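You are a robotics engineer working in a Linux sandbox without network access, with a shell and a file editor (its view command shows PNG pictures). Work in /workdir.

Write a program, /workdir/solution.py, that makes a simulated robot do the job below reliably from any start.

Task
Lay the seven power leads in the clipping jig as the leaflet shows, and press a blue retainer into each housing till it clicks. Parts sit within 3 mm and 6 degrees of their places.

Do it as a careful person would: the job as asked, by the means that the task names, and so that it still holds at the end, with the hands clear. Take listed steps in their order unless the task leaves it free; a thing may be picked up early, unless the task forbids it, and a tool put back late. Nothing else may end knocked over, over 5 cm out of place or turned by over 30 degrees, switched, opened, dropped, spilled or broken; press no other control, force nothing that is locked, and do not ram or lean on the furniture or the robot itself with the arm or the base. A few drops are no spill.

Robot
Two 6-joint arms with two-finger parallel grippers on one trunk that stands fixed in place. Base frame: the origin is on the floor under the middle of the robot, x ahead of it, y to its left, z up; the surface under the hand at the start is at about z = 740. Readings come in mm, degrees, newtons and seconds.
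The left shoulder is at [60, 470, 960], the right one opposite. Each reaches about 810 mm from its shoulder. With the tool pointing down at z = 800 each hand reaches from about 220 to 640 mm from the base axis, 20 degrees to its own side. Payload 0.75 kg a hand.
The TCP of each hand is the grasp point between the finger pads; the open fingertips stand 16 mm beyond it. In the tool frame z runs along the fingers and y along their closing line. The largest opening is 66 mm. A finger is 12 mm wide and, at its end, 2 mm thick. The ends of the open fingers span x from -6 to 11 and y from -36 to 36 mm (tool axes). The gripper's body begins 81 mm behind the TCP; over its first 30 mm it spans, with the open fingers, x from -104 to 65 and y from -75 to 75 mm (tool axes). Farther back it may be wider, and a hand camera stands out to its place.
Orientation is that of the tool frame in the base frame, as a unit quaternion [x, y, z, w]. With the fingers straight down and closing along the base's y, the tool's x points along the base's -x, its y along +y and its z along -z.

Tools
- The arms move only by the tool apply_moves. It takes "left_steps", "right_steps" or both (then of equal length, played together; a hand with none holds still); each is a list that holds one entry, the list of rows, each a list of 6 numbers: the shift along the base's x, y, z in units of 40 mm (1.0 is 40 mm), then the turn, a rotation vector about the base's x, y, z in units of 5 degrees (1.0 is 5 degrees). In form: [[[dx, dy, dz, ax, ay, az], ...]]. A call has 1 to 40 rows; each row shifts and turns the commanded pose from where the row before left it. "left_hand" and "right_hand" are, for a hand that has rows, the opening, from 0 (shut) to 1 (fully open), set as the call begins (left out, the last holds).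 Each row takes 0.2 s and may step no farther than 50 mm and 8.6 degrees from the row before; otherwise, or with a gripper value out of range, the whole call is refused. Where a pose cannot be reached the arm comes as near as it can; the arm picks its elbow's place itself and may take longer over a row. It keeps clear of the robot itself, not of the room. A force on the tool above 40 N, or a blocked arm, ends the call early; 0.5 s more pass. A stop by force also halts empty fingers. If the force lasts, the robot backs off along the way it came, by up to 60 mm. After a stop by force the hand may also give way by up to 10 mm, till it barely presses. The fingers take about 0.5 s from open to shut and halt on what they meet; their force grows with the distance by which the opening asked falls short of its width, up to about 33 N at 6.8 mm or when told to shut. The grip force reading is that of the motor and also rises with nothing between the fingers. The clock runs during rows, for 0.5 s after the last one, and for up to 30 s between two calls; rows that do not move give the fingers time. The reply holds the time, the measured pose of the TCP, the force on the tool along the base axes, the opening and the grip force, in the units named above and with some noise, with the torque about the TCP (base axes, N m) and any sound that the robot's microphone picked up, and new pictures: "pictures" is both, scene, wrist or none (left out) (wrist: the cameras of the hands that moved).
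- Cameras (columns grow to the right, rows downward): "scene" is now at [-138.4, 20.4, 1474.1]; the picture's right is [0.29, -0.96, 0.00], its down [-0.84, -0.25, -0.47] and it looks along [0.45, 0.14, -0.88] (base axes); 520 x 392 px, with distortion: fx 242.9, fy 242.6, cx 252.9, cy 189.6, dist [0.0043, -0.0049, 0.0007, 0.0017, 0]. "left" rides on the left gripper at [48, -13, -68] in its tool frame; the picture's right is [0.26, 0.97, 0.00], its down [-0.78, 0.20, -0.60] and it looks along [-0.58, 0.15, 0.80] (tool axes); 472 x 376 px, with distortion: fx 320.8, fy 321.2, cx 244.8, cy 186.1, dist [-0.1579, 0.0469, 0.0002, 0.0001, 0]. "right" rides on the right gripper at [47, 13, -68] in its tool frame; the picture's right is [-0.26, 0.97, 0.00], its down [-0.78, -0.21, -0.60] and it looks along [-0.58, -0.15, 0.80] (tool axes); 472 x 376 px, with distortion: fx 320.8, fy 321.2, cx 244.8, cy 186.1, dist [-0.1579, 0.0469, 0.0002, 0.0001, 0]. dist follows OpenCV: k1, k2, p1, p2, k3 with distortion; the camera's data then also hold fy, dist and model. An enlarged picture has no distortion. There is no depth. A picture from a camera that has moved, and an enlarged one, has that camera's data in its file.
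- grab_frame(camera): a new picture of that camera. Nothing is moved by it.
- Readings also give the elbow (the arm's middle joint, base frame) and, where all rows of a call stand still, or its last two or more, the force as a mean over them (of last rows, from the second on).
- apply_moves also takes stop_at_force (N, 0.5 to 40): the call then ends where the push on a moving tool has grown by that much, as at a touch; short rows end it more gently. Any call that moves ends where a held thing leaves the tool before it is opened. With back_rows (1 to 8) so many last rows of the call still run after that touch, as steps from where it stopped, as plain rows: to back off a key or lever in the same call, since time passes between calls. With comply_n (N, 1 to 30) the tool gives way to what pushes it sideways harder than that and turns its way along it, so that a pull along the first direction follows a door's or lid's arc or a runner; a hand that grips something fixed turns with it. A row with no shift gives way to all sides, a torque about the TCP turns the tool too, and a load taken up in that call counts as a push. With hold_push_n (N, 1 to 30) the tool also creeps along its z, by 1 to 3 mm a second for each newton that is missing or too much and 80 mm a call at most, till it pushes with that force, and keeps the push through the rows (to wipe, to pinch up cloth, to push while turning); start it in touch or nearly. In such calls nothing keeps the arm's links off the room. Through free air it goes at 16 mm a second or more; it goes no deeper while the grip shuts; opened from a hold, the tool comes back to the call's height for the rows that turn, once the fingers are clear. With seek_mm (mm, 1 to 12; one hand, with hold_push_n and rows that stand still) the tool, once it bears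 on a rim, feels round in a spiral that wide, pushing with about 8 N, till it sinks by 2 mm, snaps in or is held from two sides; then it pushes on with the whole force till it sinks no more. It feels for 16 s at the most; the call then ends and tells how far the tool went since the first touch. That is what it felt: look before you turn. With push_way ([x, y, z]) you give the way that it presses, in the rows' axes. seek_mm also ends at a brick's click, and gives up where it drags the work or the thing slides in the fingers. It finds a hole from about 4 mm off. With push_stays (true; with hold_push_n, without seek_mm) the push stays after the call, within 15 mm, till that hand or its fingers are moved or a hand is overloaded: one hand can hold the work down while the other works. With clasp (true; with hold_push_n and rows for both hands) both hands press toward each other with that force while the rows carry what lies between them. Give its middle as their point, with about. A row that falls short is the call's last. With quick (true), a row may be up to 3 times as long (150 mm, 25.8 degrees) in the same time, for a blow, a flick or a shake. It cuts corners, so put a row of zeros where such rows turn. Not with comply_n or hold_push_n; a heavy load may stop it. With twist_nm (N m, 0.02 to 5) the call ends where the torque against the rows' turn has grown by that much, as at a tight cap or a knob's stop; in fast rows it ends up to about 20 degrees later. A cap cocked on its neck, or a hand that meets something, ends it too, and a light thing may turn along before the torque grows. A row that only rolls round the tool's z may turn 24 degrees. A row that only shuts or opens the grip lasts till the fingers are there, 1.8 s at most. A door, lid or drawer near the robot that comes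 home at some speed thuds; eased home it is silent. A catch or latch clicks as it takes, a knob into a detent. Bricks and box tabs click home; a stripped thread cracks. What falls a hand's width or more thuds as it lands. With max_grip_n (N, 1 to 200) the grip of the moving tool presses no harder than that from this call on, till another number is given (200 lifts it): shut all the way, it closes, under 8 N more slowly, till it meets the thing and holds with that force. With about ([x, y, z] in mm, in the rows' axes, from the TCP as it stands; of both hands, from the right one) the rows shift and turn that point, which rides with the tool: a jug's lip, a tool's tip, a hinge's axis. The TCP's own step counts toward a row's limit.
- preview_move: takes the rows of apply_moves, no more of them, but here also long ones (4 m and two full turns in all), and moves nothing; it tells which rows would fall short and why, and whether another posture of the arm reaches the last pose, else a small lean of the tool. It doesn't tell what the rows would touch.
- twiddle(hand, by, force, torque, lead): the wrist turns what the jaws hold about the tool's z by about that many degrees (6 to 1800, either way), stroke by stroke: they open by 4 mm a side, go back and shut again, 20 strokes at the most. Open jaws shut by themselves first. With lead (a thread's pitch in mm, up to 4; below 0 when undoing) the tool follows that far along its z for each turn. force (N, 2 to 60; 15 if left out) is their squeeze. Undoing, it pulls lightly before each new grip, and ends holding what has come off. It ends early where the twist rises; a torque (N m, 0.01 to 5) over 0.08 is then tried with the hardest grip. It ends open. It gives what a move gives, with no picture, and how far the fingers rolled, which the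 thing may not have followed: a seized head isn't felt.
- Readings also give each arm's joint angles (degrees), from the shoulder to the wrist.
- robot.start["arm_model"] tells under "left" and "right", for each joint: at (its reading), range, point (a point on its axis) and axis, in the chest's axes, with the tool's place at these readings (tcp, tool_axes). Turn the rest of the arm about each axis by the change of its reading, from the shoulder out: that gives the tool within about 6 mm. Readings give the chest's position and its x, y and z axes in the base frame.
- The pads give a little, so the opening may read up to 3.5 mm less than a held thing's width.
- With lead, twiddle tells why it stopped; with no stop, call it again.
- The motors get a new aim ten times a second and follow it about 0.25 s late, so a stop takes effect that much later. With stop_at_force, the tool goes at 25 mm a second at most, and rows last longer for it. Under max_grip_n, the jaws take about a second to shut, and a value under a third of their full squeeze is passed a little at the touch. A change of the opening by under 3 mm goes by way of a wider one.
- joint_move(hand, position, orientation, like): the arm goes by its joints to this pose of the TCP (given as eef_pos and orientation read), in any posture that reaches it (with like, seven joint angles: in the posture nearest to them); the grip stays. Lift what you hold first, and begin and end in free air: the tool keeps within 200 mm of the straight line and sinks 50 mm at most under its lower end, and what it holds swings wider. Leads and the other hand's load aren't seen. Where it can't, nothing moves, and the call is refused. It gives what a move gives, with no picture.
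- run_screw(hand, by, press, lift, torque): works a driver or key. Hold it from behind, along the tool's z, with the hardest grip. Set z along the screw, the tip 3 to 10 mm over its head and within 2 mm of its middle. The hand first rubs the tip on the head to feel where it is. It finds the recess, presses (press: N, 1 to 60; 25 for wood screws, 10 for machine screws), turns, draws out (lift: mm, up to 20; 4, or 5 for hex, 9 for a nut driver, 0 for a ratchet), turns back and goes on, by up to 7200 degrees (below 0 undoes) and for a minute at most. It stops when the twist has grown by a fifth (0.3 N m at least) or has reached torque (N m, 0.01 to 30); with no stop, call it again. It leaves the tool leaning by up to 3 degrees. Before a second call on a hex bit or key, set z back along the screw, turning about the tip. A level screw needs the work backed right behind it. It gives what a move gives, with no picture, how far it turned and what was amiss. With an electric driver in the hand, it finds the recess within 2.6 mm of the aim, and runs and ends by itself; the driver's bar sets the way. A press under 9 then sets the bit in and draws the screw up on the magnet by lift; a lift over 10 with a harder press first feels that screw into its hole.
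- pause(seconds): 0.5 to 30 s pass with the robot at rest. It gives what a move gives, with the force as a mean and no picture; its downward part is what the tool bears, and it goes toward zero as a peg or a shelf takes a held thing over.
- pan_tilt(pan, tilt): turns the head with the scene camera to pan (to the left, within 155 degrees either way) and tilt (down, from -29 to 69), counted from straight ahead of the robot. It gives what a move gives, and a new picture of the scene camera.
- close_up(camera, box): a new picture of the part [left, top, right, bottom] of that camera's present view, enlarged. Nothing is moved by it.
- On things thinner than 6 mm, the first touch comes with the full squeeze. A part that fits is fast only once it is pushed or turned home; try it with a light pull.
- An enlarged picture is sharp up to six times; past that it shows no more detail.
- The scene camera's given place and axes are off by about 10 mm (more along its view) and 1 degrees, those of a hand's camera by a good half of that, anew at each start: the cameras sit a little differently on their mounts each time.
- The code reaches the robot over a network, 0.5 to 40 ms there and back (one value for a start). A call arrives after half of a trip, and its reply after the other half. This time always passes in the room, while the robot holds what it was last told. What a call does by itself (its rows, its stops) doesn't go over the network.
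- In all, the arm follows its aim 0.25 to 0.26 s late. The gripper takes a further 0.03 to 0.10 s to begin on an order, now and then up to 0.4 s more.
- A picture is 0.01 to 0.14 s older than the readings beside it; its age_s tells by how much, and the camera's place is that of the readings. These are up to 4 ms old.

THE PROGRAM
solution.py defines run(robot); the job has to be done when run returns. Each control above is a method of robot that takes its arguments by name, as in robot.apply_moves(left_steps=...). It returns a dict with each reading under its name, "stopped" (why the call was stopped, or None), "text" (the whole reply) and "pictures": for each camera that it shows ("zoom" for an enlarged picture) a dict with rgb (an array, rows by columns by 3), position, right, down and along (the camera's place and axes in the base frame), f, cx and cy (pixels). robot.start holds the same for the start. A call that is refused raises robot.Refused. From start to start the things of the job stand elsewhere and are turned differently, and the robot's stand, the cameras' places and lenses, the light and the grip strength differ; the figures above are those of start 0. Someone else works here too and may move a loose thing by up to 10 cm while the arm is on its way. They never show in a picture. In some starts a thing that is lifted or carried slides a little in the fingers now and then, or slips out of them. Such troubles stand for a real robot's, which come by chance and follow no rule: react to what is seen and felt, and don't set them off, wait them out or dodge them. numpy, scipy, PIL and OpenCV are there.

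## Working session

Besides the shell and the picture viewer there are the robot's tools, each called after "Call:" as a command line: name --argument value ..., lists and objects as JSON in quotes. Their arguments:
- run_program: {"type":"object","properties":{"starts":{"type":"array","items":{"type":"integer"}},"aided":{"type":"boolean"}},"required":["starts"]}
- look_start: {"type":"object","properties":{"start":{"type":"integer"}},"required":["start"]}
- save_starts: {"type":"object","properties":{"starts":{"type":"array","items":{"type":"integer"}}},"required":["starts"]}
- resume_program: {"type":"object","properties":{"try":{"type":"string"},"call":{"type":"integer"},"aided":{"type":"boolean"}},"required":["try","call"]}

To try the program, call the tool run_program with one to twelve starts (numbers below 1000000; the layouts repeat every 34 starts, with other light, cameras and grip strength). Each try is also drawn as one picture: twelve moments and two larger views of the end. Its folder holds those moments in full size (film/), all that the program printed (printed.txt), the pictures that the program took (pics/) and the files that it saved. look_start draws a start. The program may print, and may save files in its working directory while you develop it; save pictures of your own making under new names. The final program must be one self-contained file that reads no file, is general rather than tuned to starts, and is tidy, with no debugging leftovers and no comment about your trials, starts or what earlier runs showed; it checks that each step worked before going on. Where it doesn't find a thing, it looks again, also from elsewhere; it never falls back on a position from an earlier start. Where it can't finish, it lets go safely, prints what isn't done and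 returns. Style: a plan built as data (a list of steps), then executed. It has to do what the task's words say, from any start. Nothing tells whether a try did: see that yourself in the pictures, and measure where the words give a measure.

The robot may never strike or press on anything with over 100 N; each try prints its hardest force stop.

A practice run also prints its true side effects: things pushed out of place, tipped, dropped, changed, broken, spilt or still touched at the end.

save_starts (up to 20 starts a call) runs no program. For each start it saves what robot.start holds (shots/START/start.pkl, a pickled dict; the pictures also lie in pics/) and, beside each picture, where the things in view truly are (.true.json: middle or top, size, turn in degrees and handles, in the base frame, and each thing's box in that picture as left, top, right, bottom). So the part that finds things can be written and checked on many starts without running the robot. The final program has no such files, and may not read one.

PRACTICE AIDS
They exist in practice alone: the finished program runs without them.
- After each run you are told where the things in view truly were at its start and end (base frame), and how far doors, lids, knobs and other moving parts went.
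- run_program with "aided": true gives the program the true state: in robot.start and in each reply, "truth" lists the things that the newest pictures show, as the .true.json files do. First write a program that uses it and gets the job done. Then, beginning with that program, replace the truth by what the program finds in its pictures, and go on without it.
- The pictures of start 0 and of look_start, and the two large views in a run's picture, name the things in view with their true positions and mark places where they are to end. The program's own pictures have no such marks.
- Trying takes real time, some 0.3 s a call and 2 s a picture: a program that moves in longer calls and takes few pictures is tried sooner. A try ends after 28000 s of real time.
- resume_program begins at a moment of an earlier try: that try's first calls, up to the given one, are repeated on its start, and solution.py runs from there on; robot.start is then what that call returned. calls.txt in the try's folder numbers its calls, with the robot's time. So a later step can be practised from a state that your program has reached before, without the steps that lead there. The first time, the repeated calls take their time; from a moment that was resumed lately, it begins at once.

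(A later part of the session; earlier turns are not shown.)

```bash
cd /workdir/dev; cat src/3_finding.py
```

```text
# ---------------------------------------------------------------- finding loose things by colour and outline

class Overhead:
    """A picture redrawn on the plate's plane, a cell to the millimetre; rows run along x, columns along y."""

    def __init__(self, picture, x, y):
        self.corner = np.array([x[0], y[0]], float).round()
        self.eye = picture.pose[:3, 3]
        rows, columns = np.mgrid[:int(x[1] - x[0]), :int(y[1] - y[0])]
        points = np.stack([rows + self.corner[0], columns + self.corner[1], 0 * rows], -1)
        points = carry(inverse(picture.pose), points)
        self.rgb = cv2.remap(picture.soft, picture.pixels(points).astype(np.float32), None, cv2.INTER_LINEAR)
        self.seen = picture.shows(points.reshape(-1, 3), picture.screens[:2]).reshape(rows.shape)
        self.level = np.median(self.rgb.min(2)[self.seen]) if self.seen.any() else 255.0
        red, green, blue = self.rgb.transpose(2, 0, 1)
        yellow = green - blue - np.abs(red - green)
        self.wires = cv2.dilate(cv2.morphologyEx(yellow, cv2.MORPH_TOPHAT, disc(9)), disc(3))

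    def cells(self, points):
        """The row and column at which points appear."""
        along = points - self.eye
        return self.eye[:2] - along[..., :2] * self.eye[2] / np.minimum(along[..., 2:], -1) - self.corner

    def point(self, cell, height):
        """The point of the given height that appears in a cell."""
        return self.eye + (np.r_[cell + self.corner, 0] - self.eye) * (1 - height / self.eye[2])

    def white(self):
        return (self.rgb.min(2) - min(1.42 * self.level, (self.level + 255) / 2)) / (0.15 * self.level + 3)

    def blue(self):
        red, green, blue = self.rgb.transpose(2, 0, 1)
        return (np.minimum(blue - green, 0.55 * (blue - red)) - 12 - 0.3 * self.level) / 8

    def outline_match(self, evidence, shape, pose, slack):
        """How well the shape's outline fits the evidence within the slack, and the pose moved to the best place."""
        corners = [self.cells(carry(pose, part)) for part in shape.parts]
        low = np.floor(np.vstack(corners).min(0)) - 4
        size = (np.vstack(corners).max(0) + 5 - low).astype(int)
        if size.max() > 200:
            return 0.0, pose
        inside = np.zeros(size * 2, np.uint8)
        for part in corners:
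            cv2.fillConvexPoly(inside, cv2.convexHull(((part - low)[:, ::-1] * 32 + 8).astype(np.int32)), 255, shift=4)
        inside = cv2.resize(inside, None, fx=0.5, fy=0.5, interpolation=cv2.INTER_AREA).astype(np.float32) / 255
        template = 2 * inside - cv2.dilate(inside, disc(7))
        window = cv2.warpAffine(evidence, np.float32([[1, 0, slack - low[1]], [0, 1, slack - low[0]]]),
                                (size[1] + 2 * slack, size[0] + 2 * slack), flags=cv2.INTER_NEAREST)
        scores = cv2.matchTemplate(window, template, cv2.TM_CCORR) / np.abs(template).sum()
        offset = np.array(np.unravel_index(scores.argmax(), scores.shape)) - slack
        middle = carry(pose, shape.middle)
        return scores.max(), frame(place=self.point(self.cells(middle) + offset, middle[2]) - middle) @ pose

    def wire_match(self, pose):
        """How clearly a yellow wire leaves a housing of this pose, from 0 to 1."""
        lengths, bends = np.meshgrid(np.arange(4, 40, 3), np.linspace(-0.2, 0.2, 9))
        points = carry(pose, np.stack([-lengths, 4.5 + bends * lengths, 3 + 0 * lengths], -1))
        cells = self.cells(points)[..., ::-1].astype(np.float32)
        return (cv2.remap(self.wires, cells, None, cv2.INTER_LINEAR) / (0.3 * self.level + 15)).clip(0, 1).mean(1).max()


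def sightings(overhead, kind):
    """The poses of all the things of a kind that an overhead view shows, the clearest first."""
    evidence = (kind.colour(overhead).clip(-1, 1) * overhead.seen).astype(np.float32)
    solid = cv2.morphologyEx(evidence, cv2.MORPH_OPEN, disc(kind.thinnest)).clip(0)
    blobs = cv2.GaussianBlur(solid, (0, 0), 6) - cv2.GaussianBlur(solid, (0, 0), 20)
    peaks = np.argwhere((blobs == cv2.dilate(blobs, np.ones((25, 25)))) & (blobs > 0.25))

    def rated(pose, slack):
        score, pose = overhead.outline_match(evidence, kind.shape, pose, slack)
        return score - (0.4 * (1 - overhead.wire_match(pose)) if kind.wired else 0), pose

    found = []
    for cell in sorted(peaks, key=lambda cell: -blobs[tuple(cell)])[:30]:
        middle = overhead.point(cell, kind.heights(*(cell + overhead.corner))[-1] + kind.shape.middle[2])
        guesses = [rated(shift(*middle) @ turn("z", yaw) @ shift(*-kind.shape.middle), 10)
                   for yaw in range(-180, 180, 15)]
        _, pose = max(guesses, key=lambda guess: guess[0] + 0.02 * guess[1][0, 0])
        centred = shift(*carry(pose, kind.shape.middle))
        found.append(max((rated(centred @ turn("z", yaw) @ inverse(centred) @ pose, 3) for yaw in range(-10, 11, 2)),
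                         key=lambda guess: guess[0]))
    kept = []
    for score, pose in sorted(found, key=lambda guess: -guess[0]):
        if score > 0.5 and all(kind.apart(pose, other) > 17 for _, other in kept):
            kept.append((score, pose))
    return kept


@dataclass(eq=False)
class Kind:
    name: str
    shape: Shape
    colour: callable
    thinnest: int           # anything of its colour that is thinner than this is not part of it
    wired: bool
    width: float            # between the faces that are gripped
    grip_x: float           # where the fingertips' front corners go
    grip_z: float           # how low the fingertips go
    pitches: tuple          # the tool's forward leans that suit it, the best first
    zoom: float             # of the pictures in which it is measured
    seat: np.ndarray        # its last pose, in the frame of a housing in its nest

    def heights(self, x, y):
        """The heights at which it may lie there, the likeliest last."""
        return (ground(x, y),) if self.wired or ground(x, y) == 0 else (TABLE, REST)

    def apart(self, first, second):
        return np.linalg.norm((carry(first, self.shape.middle) - carry(second, self.shape.middle))[:2])


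LEAD = Kind("lead", HOUSING, Overhead.white, 5, True, 22, 11.3, 10.0, (25, 30, 20, 35, 40, 45, 50, 10, 55), 2, np.eye(4))
CLIP = Kind("retainer", RETAINER, Overhead.blue, 1, False, 20, -2.4, 1.5, (30, 25, 35, 20, 40, 45, 50, 10, 3, 55), 3, SEATED)


def stitch(tiles):
    """Joins enlarged pictures that one camera took from one place."""
    focal = tiles[0]["f"]
    boxes = np.array([(np.array([(0, 0), tile["rgb"].shape[1::-1]]) - (tile["cx"], tile["cy"])) * focal / tile["f"]
                      for tile in tiles])
    centre, size = -boxes.min((0, 1)), np.ptp(boxes, axis=(0, 1)).astype(int)
    total = np.zeros((size[1], size[0], 4), np.float32)
    for tile, box in zip(tiles, boxes):
        warp = np.c_[np.eye(2) * focal / tile["f"], box[0] + centre]
        total += cv2.warpAffine(np.dstack([tile["rgb"], np.ones(tile["rgb"].shape[:2])]).astype(np.float32), warp, size)
    return Picture(dict(tiles[0], rgb=total[..., :3] / np.maximum(total[..., 3:], 1e-3), cx=centre[0], cy=centre[1]))


def camera_doubt(pose, shifts, turns):
    """The covariance of a pose in a camera's frame that comes of the doubt about the camera's own pose."""
    jacobian = slopes(lambda change: difference(pose, motion(change) @ pose), np.zeros(6))
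    return jacobian @ spread(*[shifts] * 3, *[turns] * 3) @ jacobian.T


def locate_jig(picture):
    """From a scene picture in the base frame: the jig's pose in that frame and the camera's in the jig's."""
    stated, plate_height = picture.pose, TABLE_IN_BASE - TABLE
    picture.pose = shift(z=-plate_height) @ stated
    overhead = Overhead(picture, (200, 800), (-400, 550))
    brightness = overhead.rgb.max(2)
    dark = (overhead.seen & (brightness > 5) & (brightness < 0.7 * np.median(brightness[overhead.seen])))
    dark, size = dark.astype(np.float32), np.array([np.ptp(PLATE_Y), np.ptp(PLATE_X)], int)
    fill = 2 * cv2.boxFilter(dark, -1, size, normalize=False) - cv2.boxFilter(dark, -1, size + 40, normalize=False)
    x, y = np.unravel_index(fill.argmax(), fill.shape) + overhead.corner
    guess = shift(x - np.mean(PLATE_X), y, plate_height)
    prior, own = inverse(stated) @ guess, spread(25, 25, 1, 0.05, 0.05, 2)
    found = fit(picture, JIG, prior, spread(6, 6, 0, 0, 0, 2) + camera_doubt(prior, 8, 0.4), blurs=(15, 9, 5, 2))
    found = fit(picture, JIG, found.pose, own + camera_doubt(prior, 15, 1), reaches=(3, 2, 2))
    if found.support < 0.5:
        raise Setback("the jig is not to be seen")
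    change = own @ np.linalg.solve(own + camera_doubt(prior, 10, 0.8), difference(prior, found.pose))
    return guess @ motion(change), inverse(found.pose)
```

```bash
cd /workdir/dev; cat src/4_arm.py src/5_ways.py
```

```text
# ---------------------------------------------------------------- the arms

SIDES = {"left": 1, "right": -1}
UPPER_ARM, FOREARM, WRIST_TO_TCP = np.array([60.0, 0, 300]), 300.0, 199.75
JOINT_AXES = (2, 1, 1, 0, 1, 0)
JOINT_RANGES = np.array([(-170, -99, 2, -155, -95, -155), (170, 70, 172, 155, 115, 155)])
STIFFNESS = np.array([1250, 5500, 5000, 1200, 2300, 200])       # N mm for each degree that a joint is off its aim
FULL_STRETCH = 604.0                # from shoulder to wrist
STRAIGHT_WRIST = np.array([0, 0, 0, 0, 60, 0])
CRUISE = 80                         # the fingertips' height for swings
FLANGE = frame(np.array([[0, 0, 1], [0, 1, 0], [-1, 0, 0]]), (WRIST_TO_TCP, 0, 0))
DOWN = turn("y", 180)
DECK = np.array([176, 846])         # the front and the top of the robot's own deck, in the base frame
GRIPPER_BACK = np.array([(65, y, -86) for y in (-20, 20)] + [(31, y, -56) for y in (-50, 50)]
                        + [(33, 0, z) for z in range(-70, -230, -15)])


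def shoulder(side):
    return np.array([60, 470 * SIDES[side], 960])


def reading_signs(side):
    return np.array([-1, 1, 1, -1, 1, -1]) if side == "left" else np.ones(6)


def links(side, angles):
    """The poses of the six links and of the tool in the base frame."""
    steps = (shift(*shoulder(side)) @ turn("z", angles[0]), turn("y", angles[1]),
             shift(*UPPER_ARM) @ turn("y", angles[2] - 90), shift(FOREARM) @ turn("x", angles[3]),
             turn("y", angles[4]), turn("x", angles[5]), FLANGE)
    poses = [steps[0]]
    for step in steps[1:]:
        poses.append(poses[-1] @ step)
    return poses


def joint_angles(side, pose, near):
    """The joint angles, with the wrist in the posture nearest to `near`, that come closest to a tool pose."""
    wrist = pose @ inverse(FLANGE)
    x, y, z = wrist[:3, 3] - shoulder(side)
    upper, knee = np.linalg.norm(UPPER_ARM), np.arctan2(UPPER_ARM[0], UPPER_ARM[2])
    span = np.clip(np.linalg.norm((x, y, z)), 100, FULL_STRETCH)
    lift = np.arctan2(np.hypot(x, y), z) - np.arccos((upper ** 2 + span ** 2 - FOREARM ** 2) / (2 * upper * span))
    bend = np.pi - np.arccos((upper ** 2 + FOREARM ** 2 - span ** 2) / (2 * upper * FOREARM))
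    arm = np.degrees([np.arctan2(y, x), lift - knee, bend + knee])
    rest = inverse(turn("z", arm[0]) @ turn("y", arm[1] + arm[2] - 90)) @ wrist
    hand = np.degrees([np.arctan2(rest[1, 0], -rest[2, 0]), np.arccos(rest[0, 0].clip(-1, 1)),
                       np.arctan2(rest[0, 1], rest[0, 2])])
    changes = [(option - near[3:] + 180) % 360 - 180 for option in (hand, hand * (1, -1, 1) + (180, 0, 180))]
    return np.r_[arm, near[3:] + min(changes, key=np.linalg.norm)]


def torques(side, angles, force, point):
    """The joint torques that a force causes at a point given in the tool's frame."""
    poses = links(side, angles)
    return np.array([np.cross(carry(poses[-1], point) - pose[:3, 3], force) @ pose[:3, axis]
                     for pose, axis in zip(poses, JOINT_AXES)])


def levers(side, angles):
    """The lever that the hand's weight has on each joint."""
    return torques(side, angles, (0, 0, -1), (0, 0, 100 - WRIST_TO_TCP))


def slackness(side, angles):
    """How far each joint sags from its aim, and how far friction holds it back."""
    lever = levers(side, angles) / 100
    return (lever * (0, 0.245, 0.125, 0.7, 0.5, 0),
            lever * (0, 0.12, 0.06, 0, 0, 0) + (0.14, 0.26, 0.26, 0.1, 0.17, 0.15))


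def stated_pose(side, reply):
    return frame(Rotation.from_quat(reply[side + "_orientation"]).as_matrix(), reply[side + "_eef_pos"])


def read_angles(side, reply):
    """The joint angles, refined by the tool's pose and the elbow's place, which are read more finely."""
    told, tool = np.delete(reply[side + "_joint angles"], 2) * reading_signs(side), stated_pose(side, reply)

    def misfit(angles):
        poses = links(side, angles)
        return np.r_[difference(tool, poses[-1]) / (0.08, 0.08, 0.08, 0.05, 0.05, 0.05), (angles - told) / 0.04,
                     (poses[2][:3, 3] - reply[side + "_elbow"]) / 0.08]

    return told - np.linalg.lstsq(slopes(misfit, told), misfit(told), rcond=None)[0]


def between(start, end, share):
    """Interpolates two tool poses, with the fingertips on a straight line."""
    start, end = start @ shift(z=TIP), end @ shift(z=TIP)
    return start @ motion(difference(start, end) * share) @ shift(z=-TIP)


class Hand:
    """One arm. It learns, from what its camera sees, how its true pose departs from its readings."""

    # the jig's pose, the joints' zeros, the give of four joints under the hand's weight, the tool's seat
    FIRST_DOUBT = spread(14, 14, 2, 0.1, 0.1, 0.8, 1, 1, 1, 2.5, 2.5, 2.5, 0.4, 0.4, 1, 1, 3, 3, 3, 0.7, 0.7, 0.7)
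    DRIFT = spread(0, 0, 0, 0, 0, 0, 0.03, 0.03, 0.04, 0.1, 0.1, 0.1, 0, 0, 0, 0, 0.15, 0.15, 0.15, 0, 0, 0)

    def __init__(self, robot, side):
        self.robot, self.side = robot, side
        self.errors, self.doubt = np.zeros(22), self.FIRST_DOUBT.copy()
        self.base = np.eye(4)       # the base frame in the jig's frame, as the scene camera saw it
        self.snapped = False        # whether the last sound of a retainer was that of snapping in
        self.note(robot.start)
        self.lens, self.last_seen = Picture(robot.start["pictures"][side]), self.angles
        self.aim = stated_pose(side, self.reply)        # the commanded pose, in the base frame
        self.bias = np.zeros(3)     # by how much the arm has lately been missing the poses that it was sent to
        self.eye = inverse(self.aim) @ self.lens.pose
        self.parked = False
        self.load = None            # the kind of the thing that is held
        self.grip = None            # its pose in the tool's frame

    def note(self, reply):
        self.reply, self.angles = reply, read_angles(self.side, reply)
        self.opening = reply[self.side + "_gripper_width"]
        self.listen(reply)

    def listen(self, reply):
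        heard = str(reply.get("heard", ""))
        if "snap" in heard or "pop" in heard:
            self.snapped = heard.rfind("snap") > heard.rfind("pop")

    # ---- true poses

    def offsets(self, angles, errors):
        loads = (levers(self.side, angles)[1:5] - (450, 330, 0, 40)) / (200, 200, 60, 60)
        return errors[6:12] + np.r_[0, errors[12:16] * loads, 0]

    def pose_at(self, angles, errors):
        tool = links(self.side, angles + self.offsets(angles, errors))[-1]
        return motion(errors[:6]) @ self.base @ tool @ motion(errors[16:])

    @property
    def pose(self):
        return self.pose_at(self.angles, self.errors)

    @property
    def holding(self):
        return self.load is not None and self.load.width - 5 < self.opening < self.load.width + 3

    def nominal(self, pose):
        return inverse(motion(self.errors[:6]) @ self.base) @ pose @ inverse(motion(self.errors[16:]))

    def angles_for(self, pose, near):
        offsets = self.offsets(near, self.errors)
        bent = joint_angles(self.side, self.nominal(pose), near + offsets)
        return bent - self.offsets(bent - offsets, self.errors)

    def stretch(self, pose):
        return np.linalg.norm(carry(self.nominal(pose), (0, 0, -WRIST_TO_TCP)) - shoulder(self.side))

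    def strain(self, pose):
        """How awkward a tool pose is: far out, with the wrist in line or bent hard, near the deck, or impossible."""
        stretch, nominal = self.stretch(pose), self.nominal(pose)
        if stretch > FULL_STRETCH - 1:
            return np.inf
        angles = joint_angles(self.side, nominal, STRAIGHT_WRIST) - self.errors[6:12]
        lift, bend = angles[1], abs(angles[4])
        room = min((carry(tool, GRIPPER_BACK)[:, ::2] - DECK).max(1).min()
                   for tool in (nominal, links(self.side, angles)[-1]))
        if room < -4 or lift > JOINT_RANGES[1, 1]:
            return np.inf
        excesses = np.array([stretch - 580, 230 - stretch, lift - 64, 22 - bend, bend - 100, 6 - room])
        return np.square(excesses.clip(0)) @ (0.025, 0.1, 1, 0.03, 0.2, 0.5)

    # ---- moving

    def trace(self, start, poses, pace):
        """Joint angles, one set for each row, along straight lines through the poses."""
        path, here = [start], self.pose_at(start, self.errors)
        for there in poses:
            change = difference(here @ shift(z=TIP), there @ shift(z=TIP))
            rows = np.ceil(max(np.linalg.norm(change[:3]) / pace, np.linalg.norm(change[3:]) / 4, 1))
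            for share in np.arange(1, rows + 1) / rows:
                angles = self.angles_for(between(here, there, share), path[-1])
                count = int(np.abs(angles - path[-1]).max() // 8) + 1
                path += list(np.linspace(path[-1], angles, count + 1)[1:])
            here = there
        return path[1:]

    def aimed_angles(self):
        return joint_angles(self.side, shift(*self.bias) @ self.aim, self.angles)

    def aim_for(self, angles):
        return shift(*-self.bias) @ links(self.side, angles)[-1]

    def move(self, *poses, pace=20, **options):
        """Goes through the poses, aiming past each joint's sag and friction, and eases into the last."""
        path = self.trace(self.angles, poses, pace)
        before = path[-2] if len(path) > 1 else self.angles
        if distance(links(self.side, before)[-1], links(self.side, path[-1])[-1]) > 4:
            path[-1:] = [before + share * (path[-1] - before) for share in (0.55, 0.85, 0.96, 1)]
        at, aims = self.angles, []
        sag, friction = slackness(self.side, at)
        ways = ((self.aimed_angles() + sag - at) / friction).clip(-1, 1)
        for angles in path:
            goes = np.abs(angles - at) > 0.04
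            ways, at = np.where(goes, np.sign(angles - at), ways), np.where(goes, angles, at)
            sag, friction = slackness(self.side, at)
            aims.append(self.aim_for(at - sag + ways * friction))
        self.send(aims, **options)
        return path[-1]

    def send(self, aims, **options):
        """Commands poses of the base frame, in rows that are short enough."""
        rows = []
        for start, end in zip([self.aim] + aims, aims):
            rotation = Rotation.from_matrix(end[:3, :3] @ start[:3, :3].T)
            row = np.r_[(end - start)[:3, 3] / 40, rotation.as_rotvec(degrees=True) / 5]
            count = int(max(np.linalg.norm(row[:3]), np.linalg.norm(row[3:]) / 1.6)) + 1
            rows += [(row / count).round(6).tolist()] * count
        self.aim, self.parked = aims[-1], False
        for first in range(0, len(rows), 40):
            self.note(self.robot.apply_moves(**{self.side + "_steps": [rows[first:first + 40]]}, **options))
            self.heed_stop()

    def heed_stop(self):
        if self.reply["stopped"]:
            self.aim, self.bias = stated_pose(self.side, self.reply), np.zeros(3)
            raise Setback(f"the {self.side} hand was stopped: {self.reply['stopped']}")

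    def glide(self, *poses, pace=20, **options):
        """A move through free air, by which the arm's bias is learnt."""
        wanted = links(self.side, self.move(*poses, pace=pace, **options))[-1]
        miss = carry(links(self.side, self.angles)[-1] - wanted, (0, 0, TIP))
        self.bias = (self.bias + 0.55 * miss.clip(-3, 3)).clip(-4, 4)

    def settle(self, pose, tolerance, tries=4):
        """Corrects till the fingertips are within the tolerance, given along the jig's axes."""
        def miss():
            return np.abs(carry(self.pose - pose, (0, 0, TIP)))

        for _ in range(tries):
            if (miss() > tolerance).any():
                self.glide(pose, pace=4)
        if (miss() > np.array(tolerance) + 3).any():
            raise Setback(f"the {self.side} hand does not get to its place")

    def nudge(self, step):
        """Shifts the aim, along the jig's axes. It is precise while no joint turns back."""
        self.send([shift(*self.base[:3, :3].T @ step) @ self.aim])

    def lean(self, slack, force):
        """Pushes with a force, given in the jig's axes: each joint's aim departs from `slack` as far as that takes."""
        start = self.aimed_angles()
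        end = slack + torques(self.side, self.angles, self.base[:3, :3].T @ force, (0, 0, TIP)) / STIFFNESS
        count = int(np.abs(end - start).max() // 0.5) + 1
        self.send([self.aim_for(angles) for angles in np.linspace(start, end, count + 1)[1:]])

    def relax(self):
        """Aims at the middle of each joint's friction, so that the hand neither presses nor creeps."""
        self.send([self.aim_for(self.angles - slackness(self.side, self.angles)[0])])

    def swing(self, angles):
        """Goes by the joints; both ends have to be well above the table."""
        pose = links(self.side, angles)[-1]
        self.note(self.robot.joint_move(hand=self.side, position=pose[:3, 3].tolist(),
                                        orientation=Rotation.from_matrix(pose[:3, :3]).as_quat().tolist(),
                                        like=np.insert(angles * reading_signs(self.side), 2, 0).tolist()))
        self.aim, self.bias, self.parked = pose, np.zeros(3), False
        self.heed_stop()

    def swing_to(self, *poses):
        """Swings to above the first pose, in a posture from which the joints can follow all the others."""
        height = carry(poses[0], (0, 0, TIP))[2]
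        backward = poses[-2::-1] + (shift(z=max(0, CRUISE - height)) @ poses[0],)
        paths = [np.array(self.trace(self.angles_for(poses[-1], np.array([0, 0, 0, roll, bend, spin])), backward, 30))
                 for roll, bend, spin in ((0, 60, 0), (0, -60, 0), (180, 60, 180), (-180, 60, -180))]
        excess = [max(0, (path - JOINT_RANGES[1])[:, 3:].max(), (JOINT_RANGES[0] - path)[:, 3:].max()) for path in paths]
        self.rise()
        self.swing(paths[np.argmin(excess)][-1])

    def rise(self):
        height = carry(self.pose, (0, 0, TIP))[2]
        if height < CRUISE - 10:
            self.move(shift(z=CRUISE - height) @ self.pose, pace=25)

    def park(self):
        if not self.parked:
            self.rise()
            self.swing(joint_angles(self.side, shift(330, 480 * SIDES[self.side], 930) @ DOWN, STRAIGHT_WRIST))
            self.parked = True

    def opened(self, opening):
        """The option of a move that sets the fingers."""
        return {self.side + "_hand": min(opening / FULL_OPENING, 1)}

    def fingers(self, opening, rows=2):
        parked = self.parked
        self.send([self.aim] * rows, **self.opened(opening))
        self.parked = parked

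    # ---- seeing

    def look(self, others=(), at=None, zoom=1):
        """A picture from the hand's camera, enlarged round a point if one is given.

        `others` are the (shape, pose) of the things that are known to be in view.
        """
        if at is None:
            reply = self.robot.grab_frame(camera=self.side)
        else:
            size = self.lens.size / zoom
            corner = (self.lens.pixels(carry(inverse(self.pose @ self.eye), at)) - size / 2).clip(0, self.lens.size - size)
            reply = self.robot.close_up(camera=self.side, box=np.r_[corner, corner + size].astype(int).tolist())
        self.listen(reply)
        picture = Picture(reply["pictures"][self.side if at is None else "zoom"])
        picture.pose, picture.grain = self.pose @ self.eye, (1 + zoom) / 2
        own = [(FINGERS[side], shift(y=side * self.opening / 2)) for side in (-1, 1)]
        own += [(self.load.shape, self.grip)] if self.load else []
        picture.screens = ([(shape, inverse(self.eye) @ pose) for shape, pose in own]
                           + [(shape, inverse(picture.pose) @ pose) for shape, pose in others])
        self.doubt = self.doubt + self.DRIFT * (0.2 + np.abs(self.angles - self.last_seen).sum() / 30)
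        self.last_seen = self.angles
        return picture

    def observe(self, picture, shape, pose, own_doubt, least, blurs=()):
        """Fits a shape expected at a pose; if the picture bears it out, learns from it and tells its pose."""
        def seen(errors):
            return inverse(self.pose_at(self.angles, errors) @ self.eye) @ pose

        prior = seen(self.errors)
        jacobian = slopes(lambda errors: difference(prior, seen(errors)), self.errors)
        doubt = jacobian @ self.doubt @ jacobian.T + own_doubt
        found = fit(picture, shape, prior, doubt, blurs)
        if not found.holds(least):
            return None
        gain = self.doubt @ jacobian.T @ np.linalg.inv(doubt)
        change = gain @ found.change
        self.errors = self.errors + change
        self.doubt = self.doubt - gain @ (doubt - found.doubt) @ gain.T + spread(*0.08 * change)
        picture.pose = self.pose @ self.eye
        return picture.pose @ found.pose

    def find_fingers(self):
        """Measures where the camera sits by the outline of the open fingers; tells how well that went."""
        picture, outline = self.look(), Outline(self.opening)
        picture.screens = []
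        prior = inverse(self.eye)
        found = fit(picture, outline, prior, camera_doubt(prior, 6, 0.35), blurs=(15, 9, 5, 2))
        if found.support > 0.8:
            self.eye = inverse(found.pose)
        return found.support > 0.8


class Outline:
    """The outline of both fingers, which nothing hides."""

    def __init__(self, opening):
        self.edges = np.vstack([FINGERS[side].edges + (0, side * opening / 2, 0) for side in (-1, 1)])

    @staticmethod
    def hides(points, _eye):
        return np.zeros(len(points), bool)


# ---------------------------------------------------------------- choosing a hand and a grip

RELAY_COST = 20                     # of putting a thing down on the way and taking it anew


@dataclass(eq=False)
class Thing:
    kind: Kind
    pose: np.ndarray
    cost: float = 0.0               # grows with the doubt that it is one


@dataclass
class Way:
    """How a hand takes a thing to a place."""
    cost: float
    hand: Hand
    grasp: np.ndarray               # the tool's pose in the thing's frame
    skew: np.ndarray                # the turn that the closing fingers give the thing, to gain reach
    end: np.ndarray                 # the thing's pose when it is let go
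    relay: bool = False


def grasp_pose(kind, pitch, yaw=0):
    half_x, half_z = TIP_HALF_WIDTH * np.cos(np.radians(pitch)), TIP_HALF_WIDTH * np.sin(np.radians(pitch))
    x = kind.grip_x - half_x - max(0, 20 - pitch) / 12        # upright fingers overhang their tips
    return shift(x, 0, kind.grip_z + half_z) @ turn("z", yaw) @ turn("y", -pitch) @ DOWN @ shift(z=-TIP)


def grasps(kind, relay):
    """The costs and poses of the grasps for the last leg, or of those for a relay, which may also be reversed."""
    options = [(rank + 6 * (pitch > 50), grasp_pose(kind, pitch)) for rank, pitch in enumerate(kind.pitches)]
    if relay:
        options += [(8, grasp_pose(kind, pitch, 180)) for pitch in (10, 30, 50)]
    return options


def skews(kind):
    pivot = shift(kind.grip_x - TIP_HALF_WIDTH)
    return [(2 * abs(yaw), pivot @ turn("z", yaw) @ inverse(pivot)) for yaw in (0, -8, 8, -16, 16)]


def leaning(kind, nest):
    """The costs and poses at which a part may be let go in a nest: a housing that leans a little falls back flat."""
    def leant(roll):
        edge = shift(18, -11 * np.sign(roll))
        return shift(18) @ turn("z", np.clip(roll, -1.5, 1.5)) @ shift(-18) @ edge @ turn("x", roll) @ inverse(edge)

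    return [(2.5 * abs(roll), nest_pose(nest) @ leant(roll) @ kind.seat) for roll in (0, -3, 3, -6, 6, -9, 9, -12, 12)]


def easiest(hand, choices, grasp):
    """Of (cost, pose) choices sorted by cost, the one that is easiest for a hand with this grasp."""
    best = (np.inf, choices[0][1])
    for cost, pose in choices:
        if cost < best[0]:
            best = min(best, (cost + hand.strain(pose @ grasp), pose), key=lambda choice: choice[0])
    return best


def best_way(hands, kind, start, ends, relay=False):
    """The easiest way to take a thing from its start to one of the (cost, pose) ends."""
    starts, ways = [(cost, start @ skew) for cost, skew in skews(kind)], []
    for hand, (cost, grasp) in product(hands, grasps(kind, relay)):
        (first, turned), (last, end) = easiest(hand, starts, grasp), easiest(hand, ends, grasp)
        ways.append(Way(cost + first + last, hand, grasp, inverse(start) @ turned, end, relay))
    return min(ways, key=lambda way: way.cost)


def standoff(hand, pose, gap):
    """A pose that is drawn back from a grasp: along the fingers, or upward where there is no room behind them."""
    cramped = hand.strain(pose @ shift(z=-20)) > hand.strain(shift(z=20) @ pose) + 3
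    return shift(z=0.8 * gap) @ pose if cramped else pose @ shift(z=-gap)


def viewpoint(hand, point, height, yaw, pitch):
    """A tool pose within reach, near the given yaw and pitch, from which the camera looks at a point."""
    for lean in leans_toward(hand, point, yaw, pitch):
        eye = carry(lean, hand.eye[:3, 3])
        sight = lean[:3, :3] @ (-0.4, 0, 0.92)
        pose = shift(*point + sight * (height - carry(lean, (0, 0, TIP))[2] + eye[2]) / sight[2] - eye) @ lean
        if hand.stretch(pose) < 580:
            break
    return pose


def leans_toward(hand, point, yaw, pitch):
    """Tool orientations, from the given one to the one that reaches farthest toward a point."""
    toward = np.array(point) - carry(hand.base, shoulder(hand.side))
    bearing = np.degrees(np.arctan2(toward[1], toward[0]))
    return [turn("z", yaw + share * (bearing - yaw)) @ turn("y", -pitch - share * (50 - pitch)) @ DOWN
            for share in np.linspace(0, 1, 21)]
```

```bash
cd /workdir/dev; cat src/6_job.py | head -330
```

```text
# ---------------------------------------------------------------- the job

EMPTY, LAID, STARTED, CLIPPED = range(4)        # a nest's states; started: its retainer is in, but has not clicked
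CARRY_HEIGHT = 28                   # of a carried thing's underside
LANE = -85                          # things are carried to their nests along this x, over the flat plate
PRONGS = np.array([12, 0, 4])       # the middle of a retainer's tips
FIXED = spread(0.05, 0.05, 0.05, 0.02, 0.02, 0.02)
IN_A_NEST = spread(0.5, 0.4, 0.1, 0.2, 0.2, 1)
NEAR_A_NEST = spread(1.5, 1, 1.5, 4, 4, 2)
IN_A_HOUSING = spread(4, 0.4, 0.4, 1, 2, 2)
IN_THE_FINGERS = spread(2.5, 0.4, 2.5, 1.5, 8, 1.5)
ANYHOW = spread(3, 3, 1.5, 8, 8, 6)
LYING_FLAT = spread(1.5, 1.5, 1.5, 0.5, 0.5, 2)
LOOKOUTS = ((-90, 0), (-220, 0), (-200, 220), (-30, 270), (-200, -220), (-30, -270), (100, 250), (100, -250))


def at_height(pose, height):
    return shift(z=height - pose[2, 3]) @ pose


def levelled(pose):
    return shift(*pose[:3, 3]) @ turn("z", heading(pose))


def tilt(pose):
    return np.degrees(np.arccos(pose[2, 2].clip(-1, 1)))


def along_sight(picture, pose, deviation):
    """The covariance of a pose that is in doubt along the camera's line of sight."""
    sight = np.r_[carry(inverse(pose), picture.pose[:3, 3]), 0, 0, 0]
    return np.outer(sight, sight) * deviation ** 2 / (sight @ sight)


class Job:
    def __init__(self, robot):
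        self.robot = robot
        self.hands = [Hand(robot, side) for side in SIDES]
        self.scene_pose = None
        self.states = dict.fromkeys(NESTS, EMPTY)
        self.loose = None           # the things that lie about; None while a survey is due
        self.taken = []             # the things as they lay when they were picked up
        self.misses = []            # where a thing was expected and not found

    def furniture(self):
        """The shapes and poses of the parts in the jig."""
        return ([(HOUSING, nest_pose(nest)) for nest in NESTS if self.states[nest] >= LAID]
                + [(RETAINER, nest_pose(nest) @ SEATED) for nest in NESTS if self.states[nest] >= STARTED])

    def make_way(self, hand):
        for other in self.hands:
            if other is not hand:
                other.park()

    def nearer_hand(self, point):
        return min(self.hands, key=lambda hand: np.linalg.norm(carry(hand.base, shoulder(hand.side)) - point))

    # ---- finding things

    def survey(self):
        """Finds the jig and the loose things with the head's camera."""
        self.make_way(None)
        wide = Picture(self.robot.pan_tilt(pan=3, tilt=50)["pictures"]["scene"])
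        middle = np.rint(wide.pixels(carry(inverse(wide.pose), (450, 70, TABLE_IN_BASE)))).astype(int).tolist()
        corners = product(range(middle[0] - 165, middle[0] + 150, 108), (middle[1] - 81, middle[1]))
        picture = stitch([self.robot.close_up(camera="scene", box=[u, v, u + 112, v + 84])["pictures"]["zoom"]
                          for u, v in corners])
        if self.scene_pose is None:
            jig, self.scene_pose = locate_jig(picture)
            for hand in self.hands:
                hand.base = inverse(jig)
        picture.pose, self.loose = self.scene_pose, []
        self.take_stock(Overhead(picture, (-380, 270), (-450, 450)))

    def scan(self, kind):
        """Looks for a thing that the head's camera does not show, with the hands' cameras."""
        for x, y in LOOKOUTS:
            if not self.stock(kind):
                hand = self.nearer_hand((x, y, 0))
                self.make_way(hand)
                hand.swing_to(viewpoint(hand, (x, y, 0), 170, 0, 0))
                hand.fingers(FULL_OPENING)
                self.take_stock(Overhead(hand.look(), (x - 140, x + 140), (y - 180, y + 180)))

    def take_stock(self, overhead):
        for kind in (LEAD, CLIP):
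            known = [pose for shape, pose in self.furniture() if shape is kind.shape] + [t.pose for t in self.stock(kind)]
            for score, pose in sightings(overhead, kind):
                misses = sum(miss.kind is kind and kind.apart(pose, miss.pose) < 12 for miss in self.misses)
                if misses < 3 and all(kind.apart(pose, other) > 17 for other in known):
                    self.loose.append(Thing(kind, pose, 60 * max(0, 0.7 - score) + 30 * misses))

    def stock(self, kind):
        if self.loose is None:
            self.survey()
        return [thing for thing in self.loose if thing.kind is kind]

    def strays(self, kind, nest):
        """The loose things that lie at or on their place in a nest."""
        return [thing for thing in self.stock(kind) if kind.apart(thing.pose, nest_pose(nest) @ kind.seat) < 26]

    def calibrate(self, side):
        """Learns where a hand and its camera truly are, from the fingers and from views of the jig."""
        hand, sign = self.hands[list(SIDES).index(side)], SIDES[side]
        self.make_way(None)
        hand.fingers(FULL_OPENING)
        if not hand.find_fingers():
            raise Setback(f"the {side} hand's camera does not show its fingers")
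        for height, y, yaw, pitch, blurs in ((190, 40, 0, 10, (15, 9, 5, 2)), (100, 110, -15, 20, (9, 5, 2)),
                                             (90, 30, 20, 35, (5, 2)), (80, 80, 0, 30, (5, 2))):
            hand.swing_to(viewpoint(hand, (-30, sign * y, 0), height, yaw * sign, pitch))
            hand.fingers(FULL_OPENING, rows=1)
            if hand.observe(hand.look(), JIG, np.eye(4), FIXED, 0.5, blurs) is None:
                raise Setback(f"the {side} hand's camera does not show the jig")

    def spot(self, hand, thing):
        """Finds a thing that lies near its expected place with the hand's camera."""
        kind, picture = thing.kind, hand.look(self.furniture())
        x, y, _ = carry(thing.pose, kind.shape.middle)
        guesses = [pose for _, pose in sightings(Overhead(picture, (x - 70, x + 70), (y - 70, y + 70)), kind)
                   if kind.apart(pose, thing.pose) < 25] + [thing.pose]
        fits = [fit(picture, kind.shape, inverse(picture.pose) @ pose, ANYHOW + along_sight(picture, pose, 6), (5, 2))
                for pose in guesses]
        self.measure(hand, thing, picture.pose @ max(fits, key=lambda found: found.holds(0.5) * found.support).pose)

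    def measure(self, hand, thing, expected):
        """Sets a thing's pose by an enlarged picture."""
        shape = thing.kind.shape
        picture = hand.look(self.furniture(), carry(expected, shape.middle), thing.kind.zoom)
        back, depth = inverse(picture.pose), along_sight(picture, expected, 3)
        found = fit(picture, shape, back @ expected, ANYHOW / 4 + depth, (5, 2))
        if tilt(picture.pose @ found.pose) < 6:
            found = fit(picture, shape, back @ levelled(picture.pose @ found.pose), LYING_FLAT + depth)
        if not found.holds(0.6):
            self.misses.append(thing)
            raise Setback(f"the {thing.kind.name} is not where it was seen")
        thing.pose = picture.pose @ found.pose

    # ---- choosing what to fetch, and how

    def choose(self, kind, nest):
        """The thing to fetch for a nest, such that the others that still need one are well served too."""
        self.scan(kind)
        things = self.strays(kind, nest) or self.stock(kind)
        if not things:
            raise Setback(f"no loose {kind.name} is to be seen")
        costs = []
        for n in [nest] + [n for n in NESTS if n != nest and self.states[n] <= self.states[nest]]:
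            ends = leaning(kind, n)
            limit = best_way(self.hands, kind, ends[0][1] @ shift(-60), ends).cost + RELAY_COST
            costs.append([min(best_way(self.hands, kind, thing.pose, ends).cost, limit, 500) + thing.cost
                          + (distance(thing.pose, nest_pose(n)) / 120) ** 2 - 1000 * (n == nest)
                          - 100 * (thing in self.strays(kind, n)) for thing in things])
        return things[linear_sum_assignment(costs)[1][0]]

    def free_spots(self, thing):
        """Poses at which a thing may be put down for a while."""
        kind, others = thing.kind, [other for other in self.loose if other is not thing]
        vacated = [at_height(levelled(gone.pose), TABLE) for gone in self.taken
                   if gone.kind is LEAD and ground(*gone.pose[:2, 3]) == TABLE]
        if kind is LEAD:
            spots = vacated + [shift(LANE, y) for y in range(-120, 121, 10)
                               if all(abs(y - n * NEST_PITCH) > 35 for n in NESTS if self.states[n] >= LAID)]
        else:
            spots = [shift(*pose[:3, 3]) @ turn("z", yaw) for pose in vacated for yaw in range(-60, 61, 30)]
        return [spot for spot in spots if all(kind.apart(spot, other.pose) > 50 for other in others)]

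    def plan_way(self, thing, ends):
        """The easiest way to one of the ends, or the first leg of a relay where that is easier."""
        way = best_way(self.hands, thing.kind, thing.pose, ends)
        if way.cost > RELAY_COST:
            spots = sorted(((best_way(self.hands, thing.kind, spot, ends).cost + RELAY_COST, spot)
                            for spot in self.free_spots(thing)), key=lambda spot: spot[0])
            if spots:
                way = min(way, best_way(self.hands, thing.kind, thing.pose, spots, relay=True), key=lambda way: way.cost)
        if way.cost == np.inf:
            self.misses.append(thing)
            raise Setback(f"no hand can take that {thing.kind.name} to its place")
        return way

    # ---- handling things

    def fetch(self, kind, nest):
        """Brings a thing to the lane before a nest; tells the way by which it is to go on."""
        for _ in range(6):
            thing = self.choose(kind, nest)
            way = self.plan_way(thing, leaning(kind, nest))
            if self.approach(thing, way):
                self.pick(thing, way)
                way.hand.glide(*(pose @ inverse(way.hand.grip) for pose in self.route(thing.pose, way)))
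                if not way.relay:
                    return way
                self.put_down(way.hand, way.end)
                self.loose.append(Thing(kind, way.end))
        raise Setback(f"no {kind.name} could be brought to the jig")

    @staticmethod
    def route(start, way):
        """The poses through which a thing is carried."""
        start, end = at_height(start, CARRY_HEIGHT), at_height(way.end, CARRY_HEIGHT)
        return [start, shift(min(0, LANE - start[0, 3])) @ start, end if way.relay else shift(LANE - end[0, 3]) @ end]

    def approach(self, thing, way):
        """Brings the open hand before a thing and looks at it; tells whether the way still suits it."""
        hand, expected = way.hand, thing.pose @ way.skew
        self.make_way(hand)
        view = standoff(hand, expected @ way.grasp, 45)
        hand.swing_to(view, *(pose @ way.grasp for pose in self.route(expected, way) + [way.end]))
        hand.glide(view, **hand.opened(53))
        self.spot(hand, thing)
        return (hand.strain(thing.pose @ way.skew @ way.grasp) < hand.strain(expected @ way.grasp) + 10
                and np.linalg.norm(difference(expected, thing.pose @ way.skew)[3:]) < 25)

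    def pick(self, thing, way):
        hand, kind = way.hand, thing.kind

        def grasp():
            pose = thing.pose @ way.skew @ way.grasp
            tips = carry(pose, block((-TIP_HALF_WIDTH, TIP_HALF_WIDTH), (-16, 16), (TIP,)))
            floor = carry(thing.pose, np.vstack(kind.shape.parts))[:, 2].min()
            return shift(z=max(0, floor + 1 - tips[:, 2].min())) @ pose

        hand.glide(standoff(hand, grasp(), 15), pace=10, **hand.opened(kind.width + 10))
        self.measure(hand, thing, thing.pose)
        hand.glide(shift(z=0.5) @ grasp(), pace=5)
        hand.settle(grasp(), (1.2, 1.5, 1.2))
        hand.load, hand.grip = kind, inverse(hand.pose) @ thing.pose @ way.skew
        self.loose.remove(thing)
        self.taken.append(thing)
        hand.fingers(0, rows=4)
        if not hand.holding:
            raise Setback(f"the fingers did not close on the {kind.name}")
        hand.glide(shift(z=CARRY_HEIGHT - thing.pose[2, 3]) @ hand.pose, pace=10)
        self.check_grip(hand)

    def check_grip(self, hand):
        """Measures how the load sits in the fingers, which hold it square and in their middle."""
        across = np.sign(hand.grip[1, 1])
        pitch = np.degrees(np.arctan2(-hand.grip[2, 0], hand.grip[0, 0]))
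        hand.grip = shift(hand.grip[0, 3], 0, hand.grip[2, 3]) @ turn("y", pitch) @ turn("x", 90 - 90 * across)
        picture = hand.look(self.furniture(), carry(hand.pose @ hand.grip, hand.load.shape.middle), hand.load.zoom)
        found = fit(picture, hand.load.shape, inverse(hand.eye) @ hand.grip, IN_THE_FINGERS, (5, 2))
        if not hand.holding or not found.holds(0.5):
            raise Setback(f"the {hand.load.name} is not seen in the fingers")
        hand.grip = hand.eye @ found.pose
        return picture

    def take_bearings(self, hand):
        if hand.observe(hand.look(self.furniture()), JIG, np.eye(4), FIXED, 0.5, (5, 2)) is None:
            raise Setback(f"the {hand.side} hand's camera does not show the jig")

    def put_down(self, hand, pose):
        hand.glide(shift(z=12) @ pose @ inverse(hand.grip), pace=10)
        self.check_grip(hand)
        hand.move(shift(z=-0.5) @ pose @ inverse(hand.grip), pace=3)
        hand.relax()
        self.let_go(hand)

    @staticmethod
    def let_go(hand):
        """Opens the fingers where they are and draws them back."""
        width, hand.load = hand.load.width, None
        hand.fingers(width + 14, rows=3)
        hand.glide(standoff(hand, hand.pose, 40), pace=10)

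    # ---- the steps

    def lay(self, nest):
        """Sees to it that a lead lies in a nest."""
        if self.states[nest] == EMPTY and self.strays(LEAD, nest):
            self.inspect(nest)
        if self.states[nest] == EMPTY:
            self.lower(nest)
        if self.states[nest] == EMPTY:
            raise Setback(f"the lead does not sit in nest {nest}")

    def lower(self, nest):
        way = self.fetch(LEAD, nest)
        hand = way.hand

        def tool(x, z):
            return shift(x, 0, z) @ way.end @ inverse(hand.grip)

        hand.glide(tool(-10, 20), pace=15)
        self.take_bearings(hand)
        self.check_grip(hand)
        hand.glide(tool(-4, 12), pace=8)
        for _ in range(4):
            hand.settle(tool(-0.6, 9), (1, 1, 1.5))
            hand.move(tool(-0.3, -1.5), pace=3)
            if (hand.pose @ hand.grip - way.end)[2, 3] < 1.5:
                break
        hand.relax()
        self.let_go(hand)
        self.examine(hand, nest, LAID)

    def clip(self, nest):
        """Sees to it that the housing in a nest has a retainer that has clicked home."""
        if self.states[nest] == STARTED or self.states[nest] == LAID and self.strays(CLIP, nest):
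            self.inspect(nest)
        if self.states[nest] == LAID:
            self.insert(nest)
        if self.states[nest] == STARTED:
            self.press(nest)
        if self.states[nest] != CLIPPED:
            raise Setback(f"no retainer has clicked home in nest {nest}")

    def insert(self, nest):
        way = self.fetch(CLIP, nest)
        hand, seat = way.hand, way.end
        self.take_bearings(hand)
        self.check_grip(hand)
        hand.snapped = False
        for y, z in ((0, 0), (0, 0), (0, 0.9), (0, -0.9), (0.9, 0), (-0.9, 0)):
            hand.glide(seat @ shift(-42, 0, 4) @ inverse(hand.grip), pace=10)
            hand.glide(seat @ shift(-27, y, z) @ inverse(hand.grip), pace=4)
            self.take_bearings(hand)
            hand.observe(self.check_grip(hand), HOUSING, nest_pose(nest), IN_A_NEST, 0.5)
            if self.creep(hand, carry(hand.grip, PRONGS), seat @ shift(*PRONGS + (0, y, z))) > -6:
                break
        else:
            hand.glide(seat @ shift(-27, 0, 4) @ inverse(hand.grip), pace=8)
            raise Setback(f"the retainer does not enter the housing in nest {nest}")
        self.states[nest] = STARTED
        self.push_home(hand)
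        self.let_go(hand)
        self.examine(hand, nest, CLIPPED if hand.snapped else STARTED)
```

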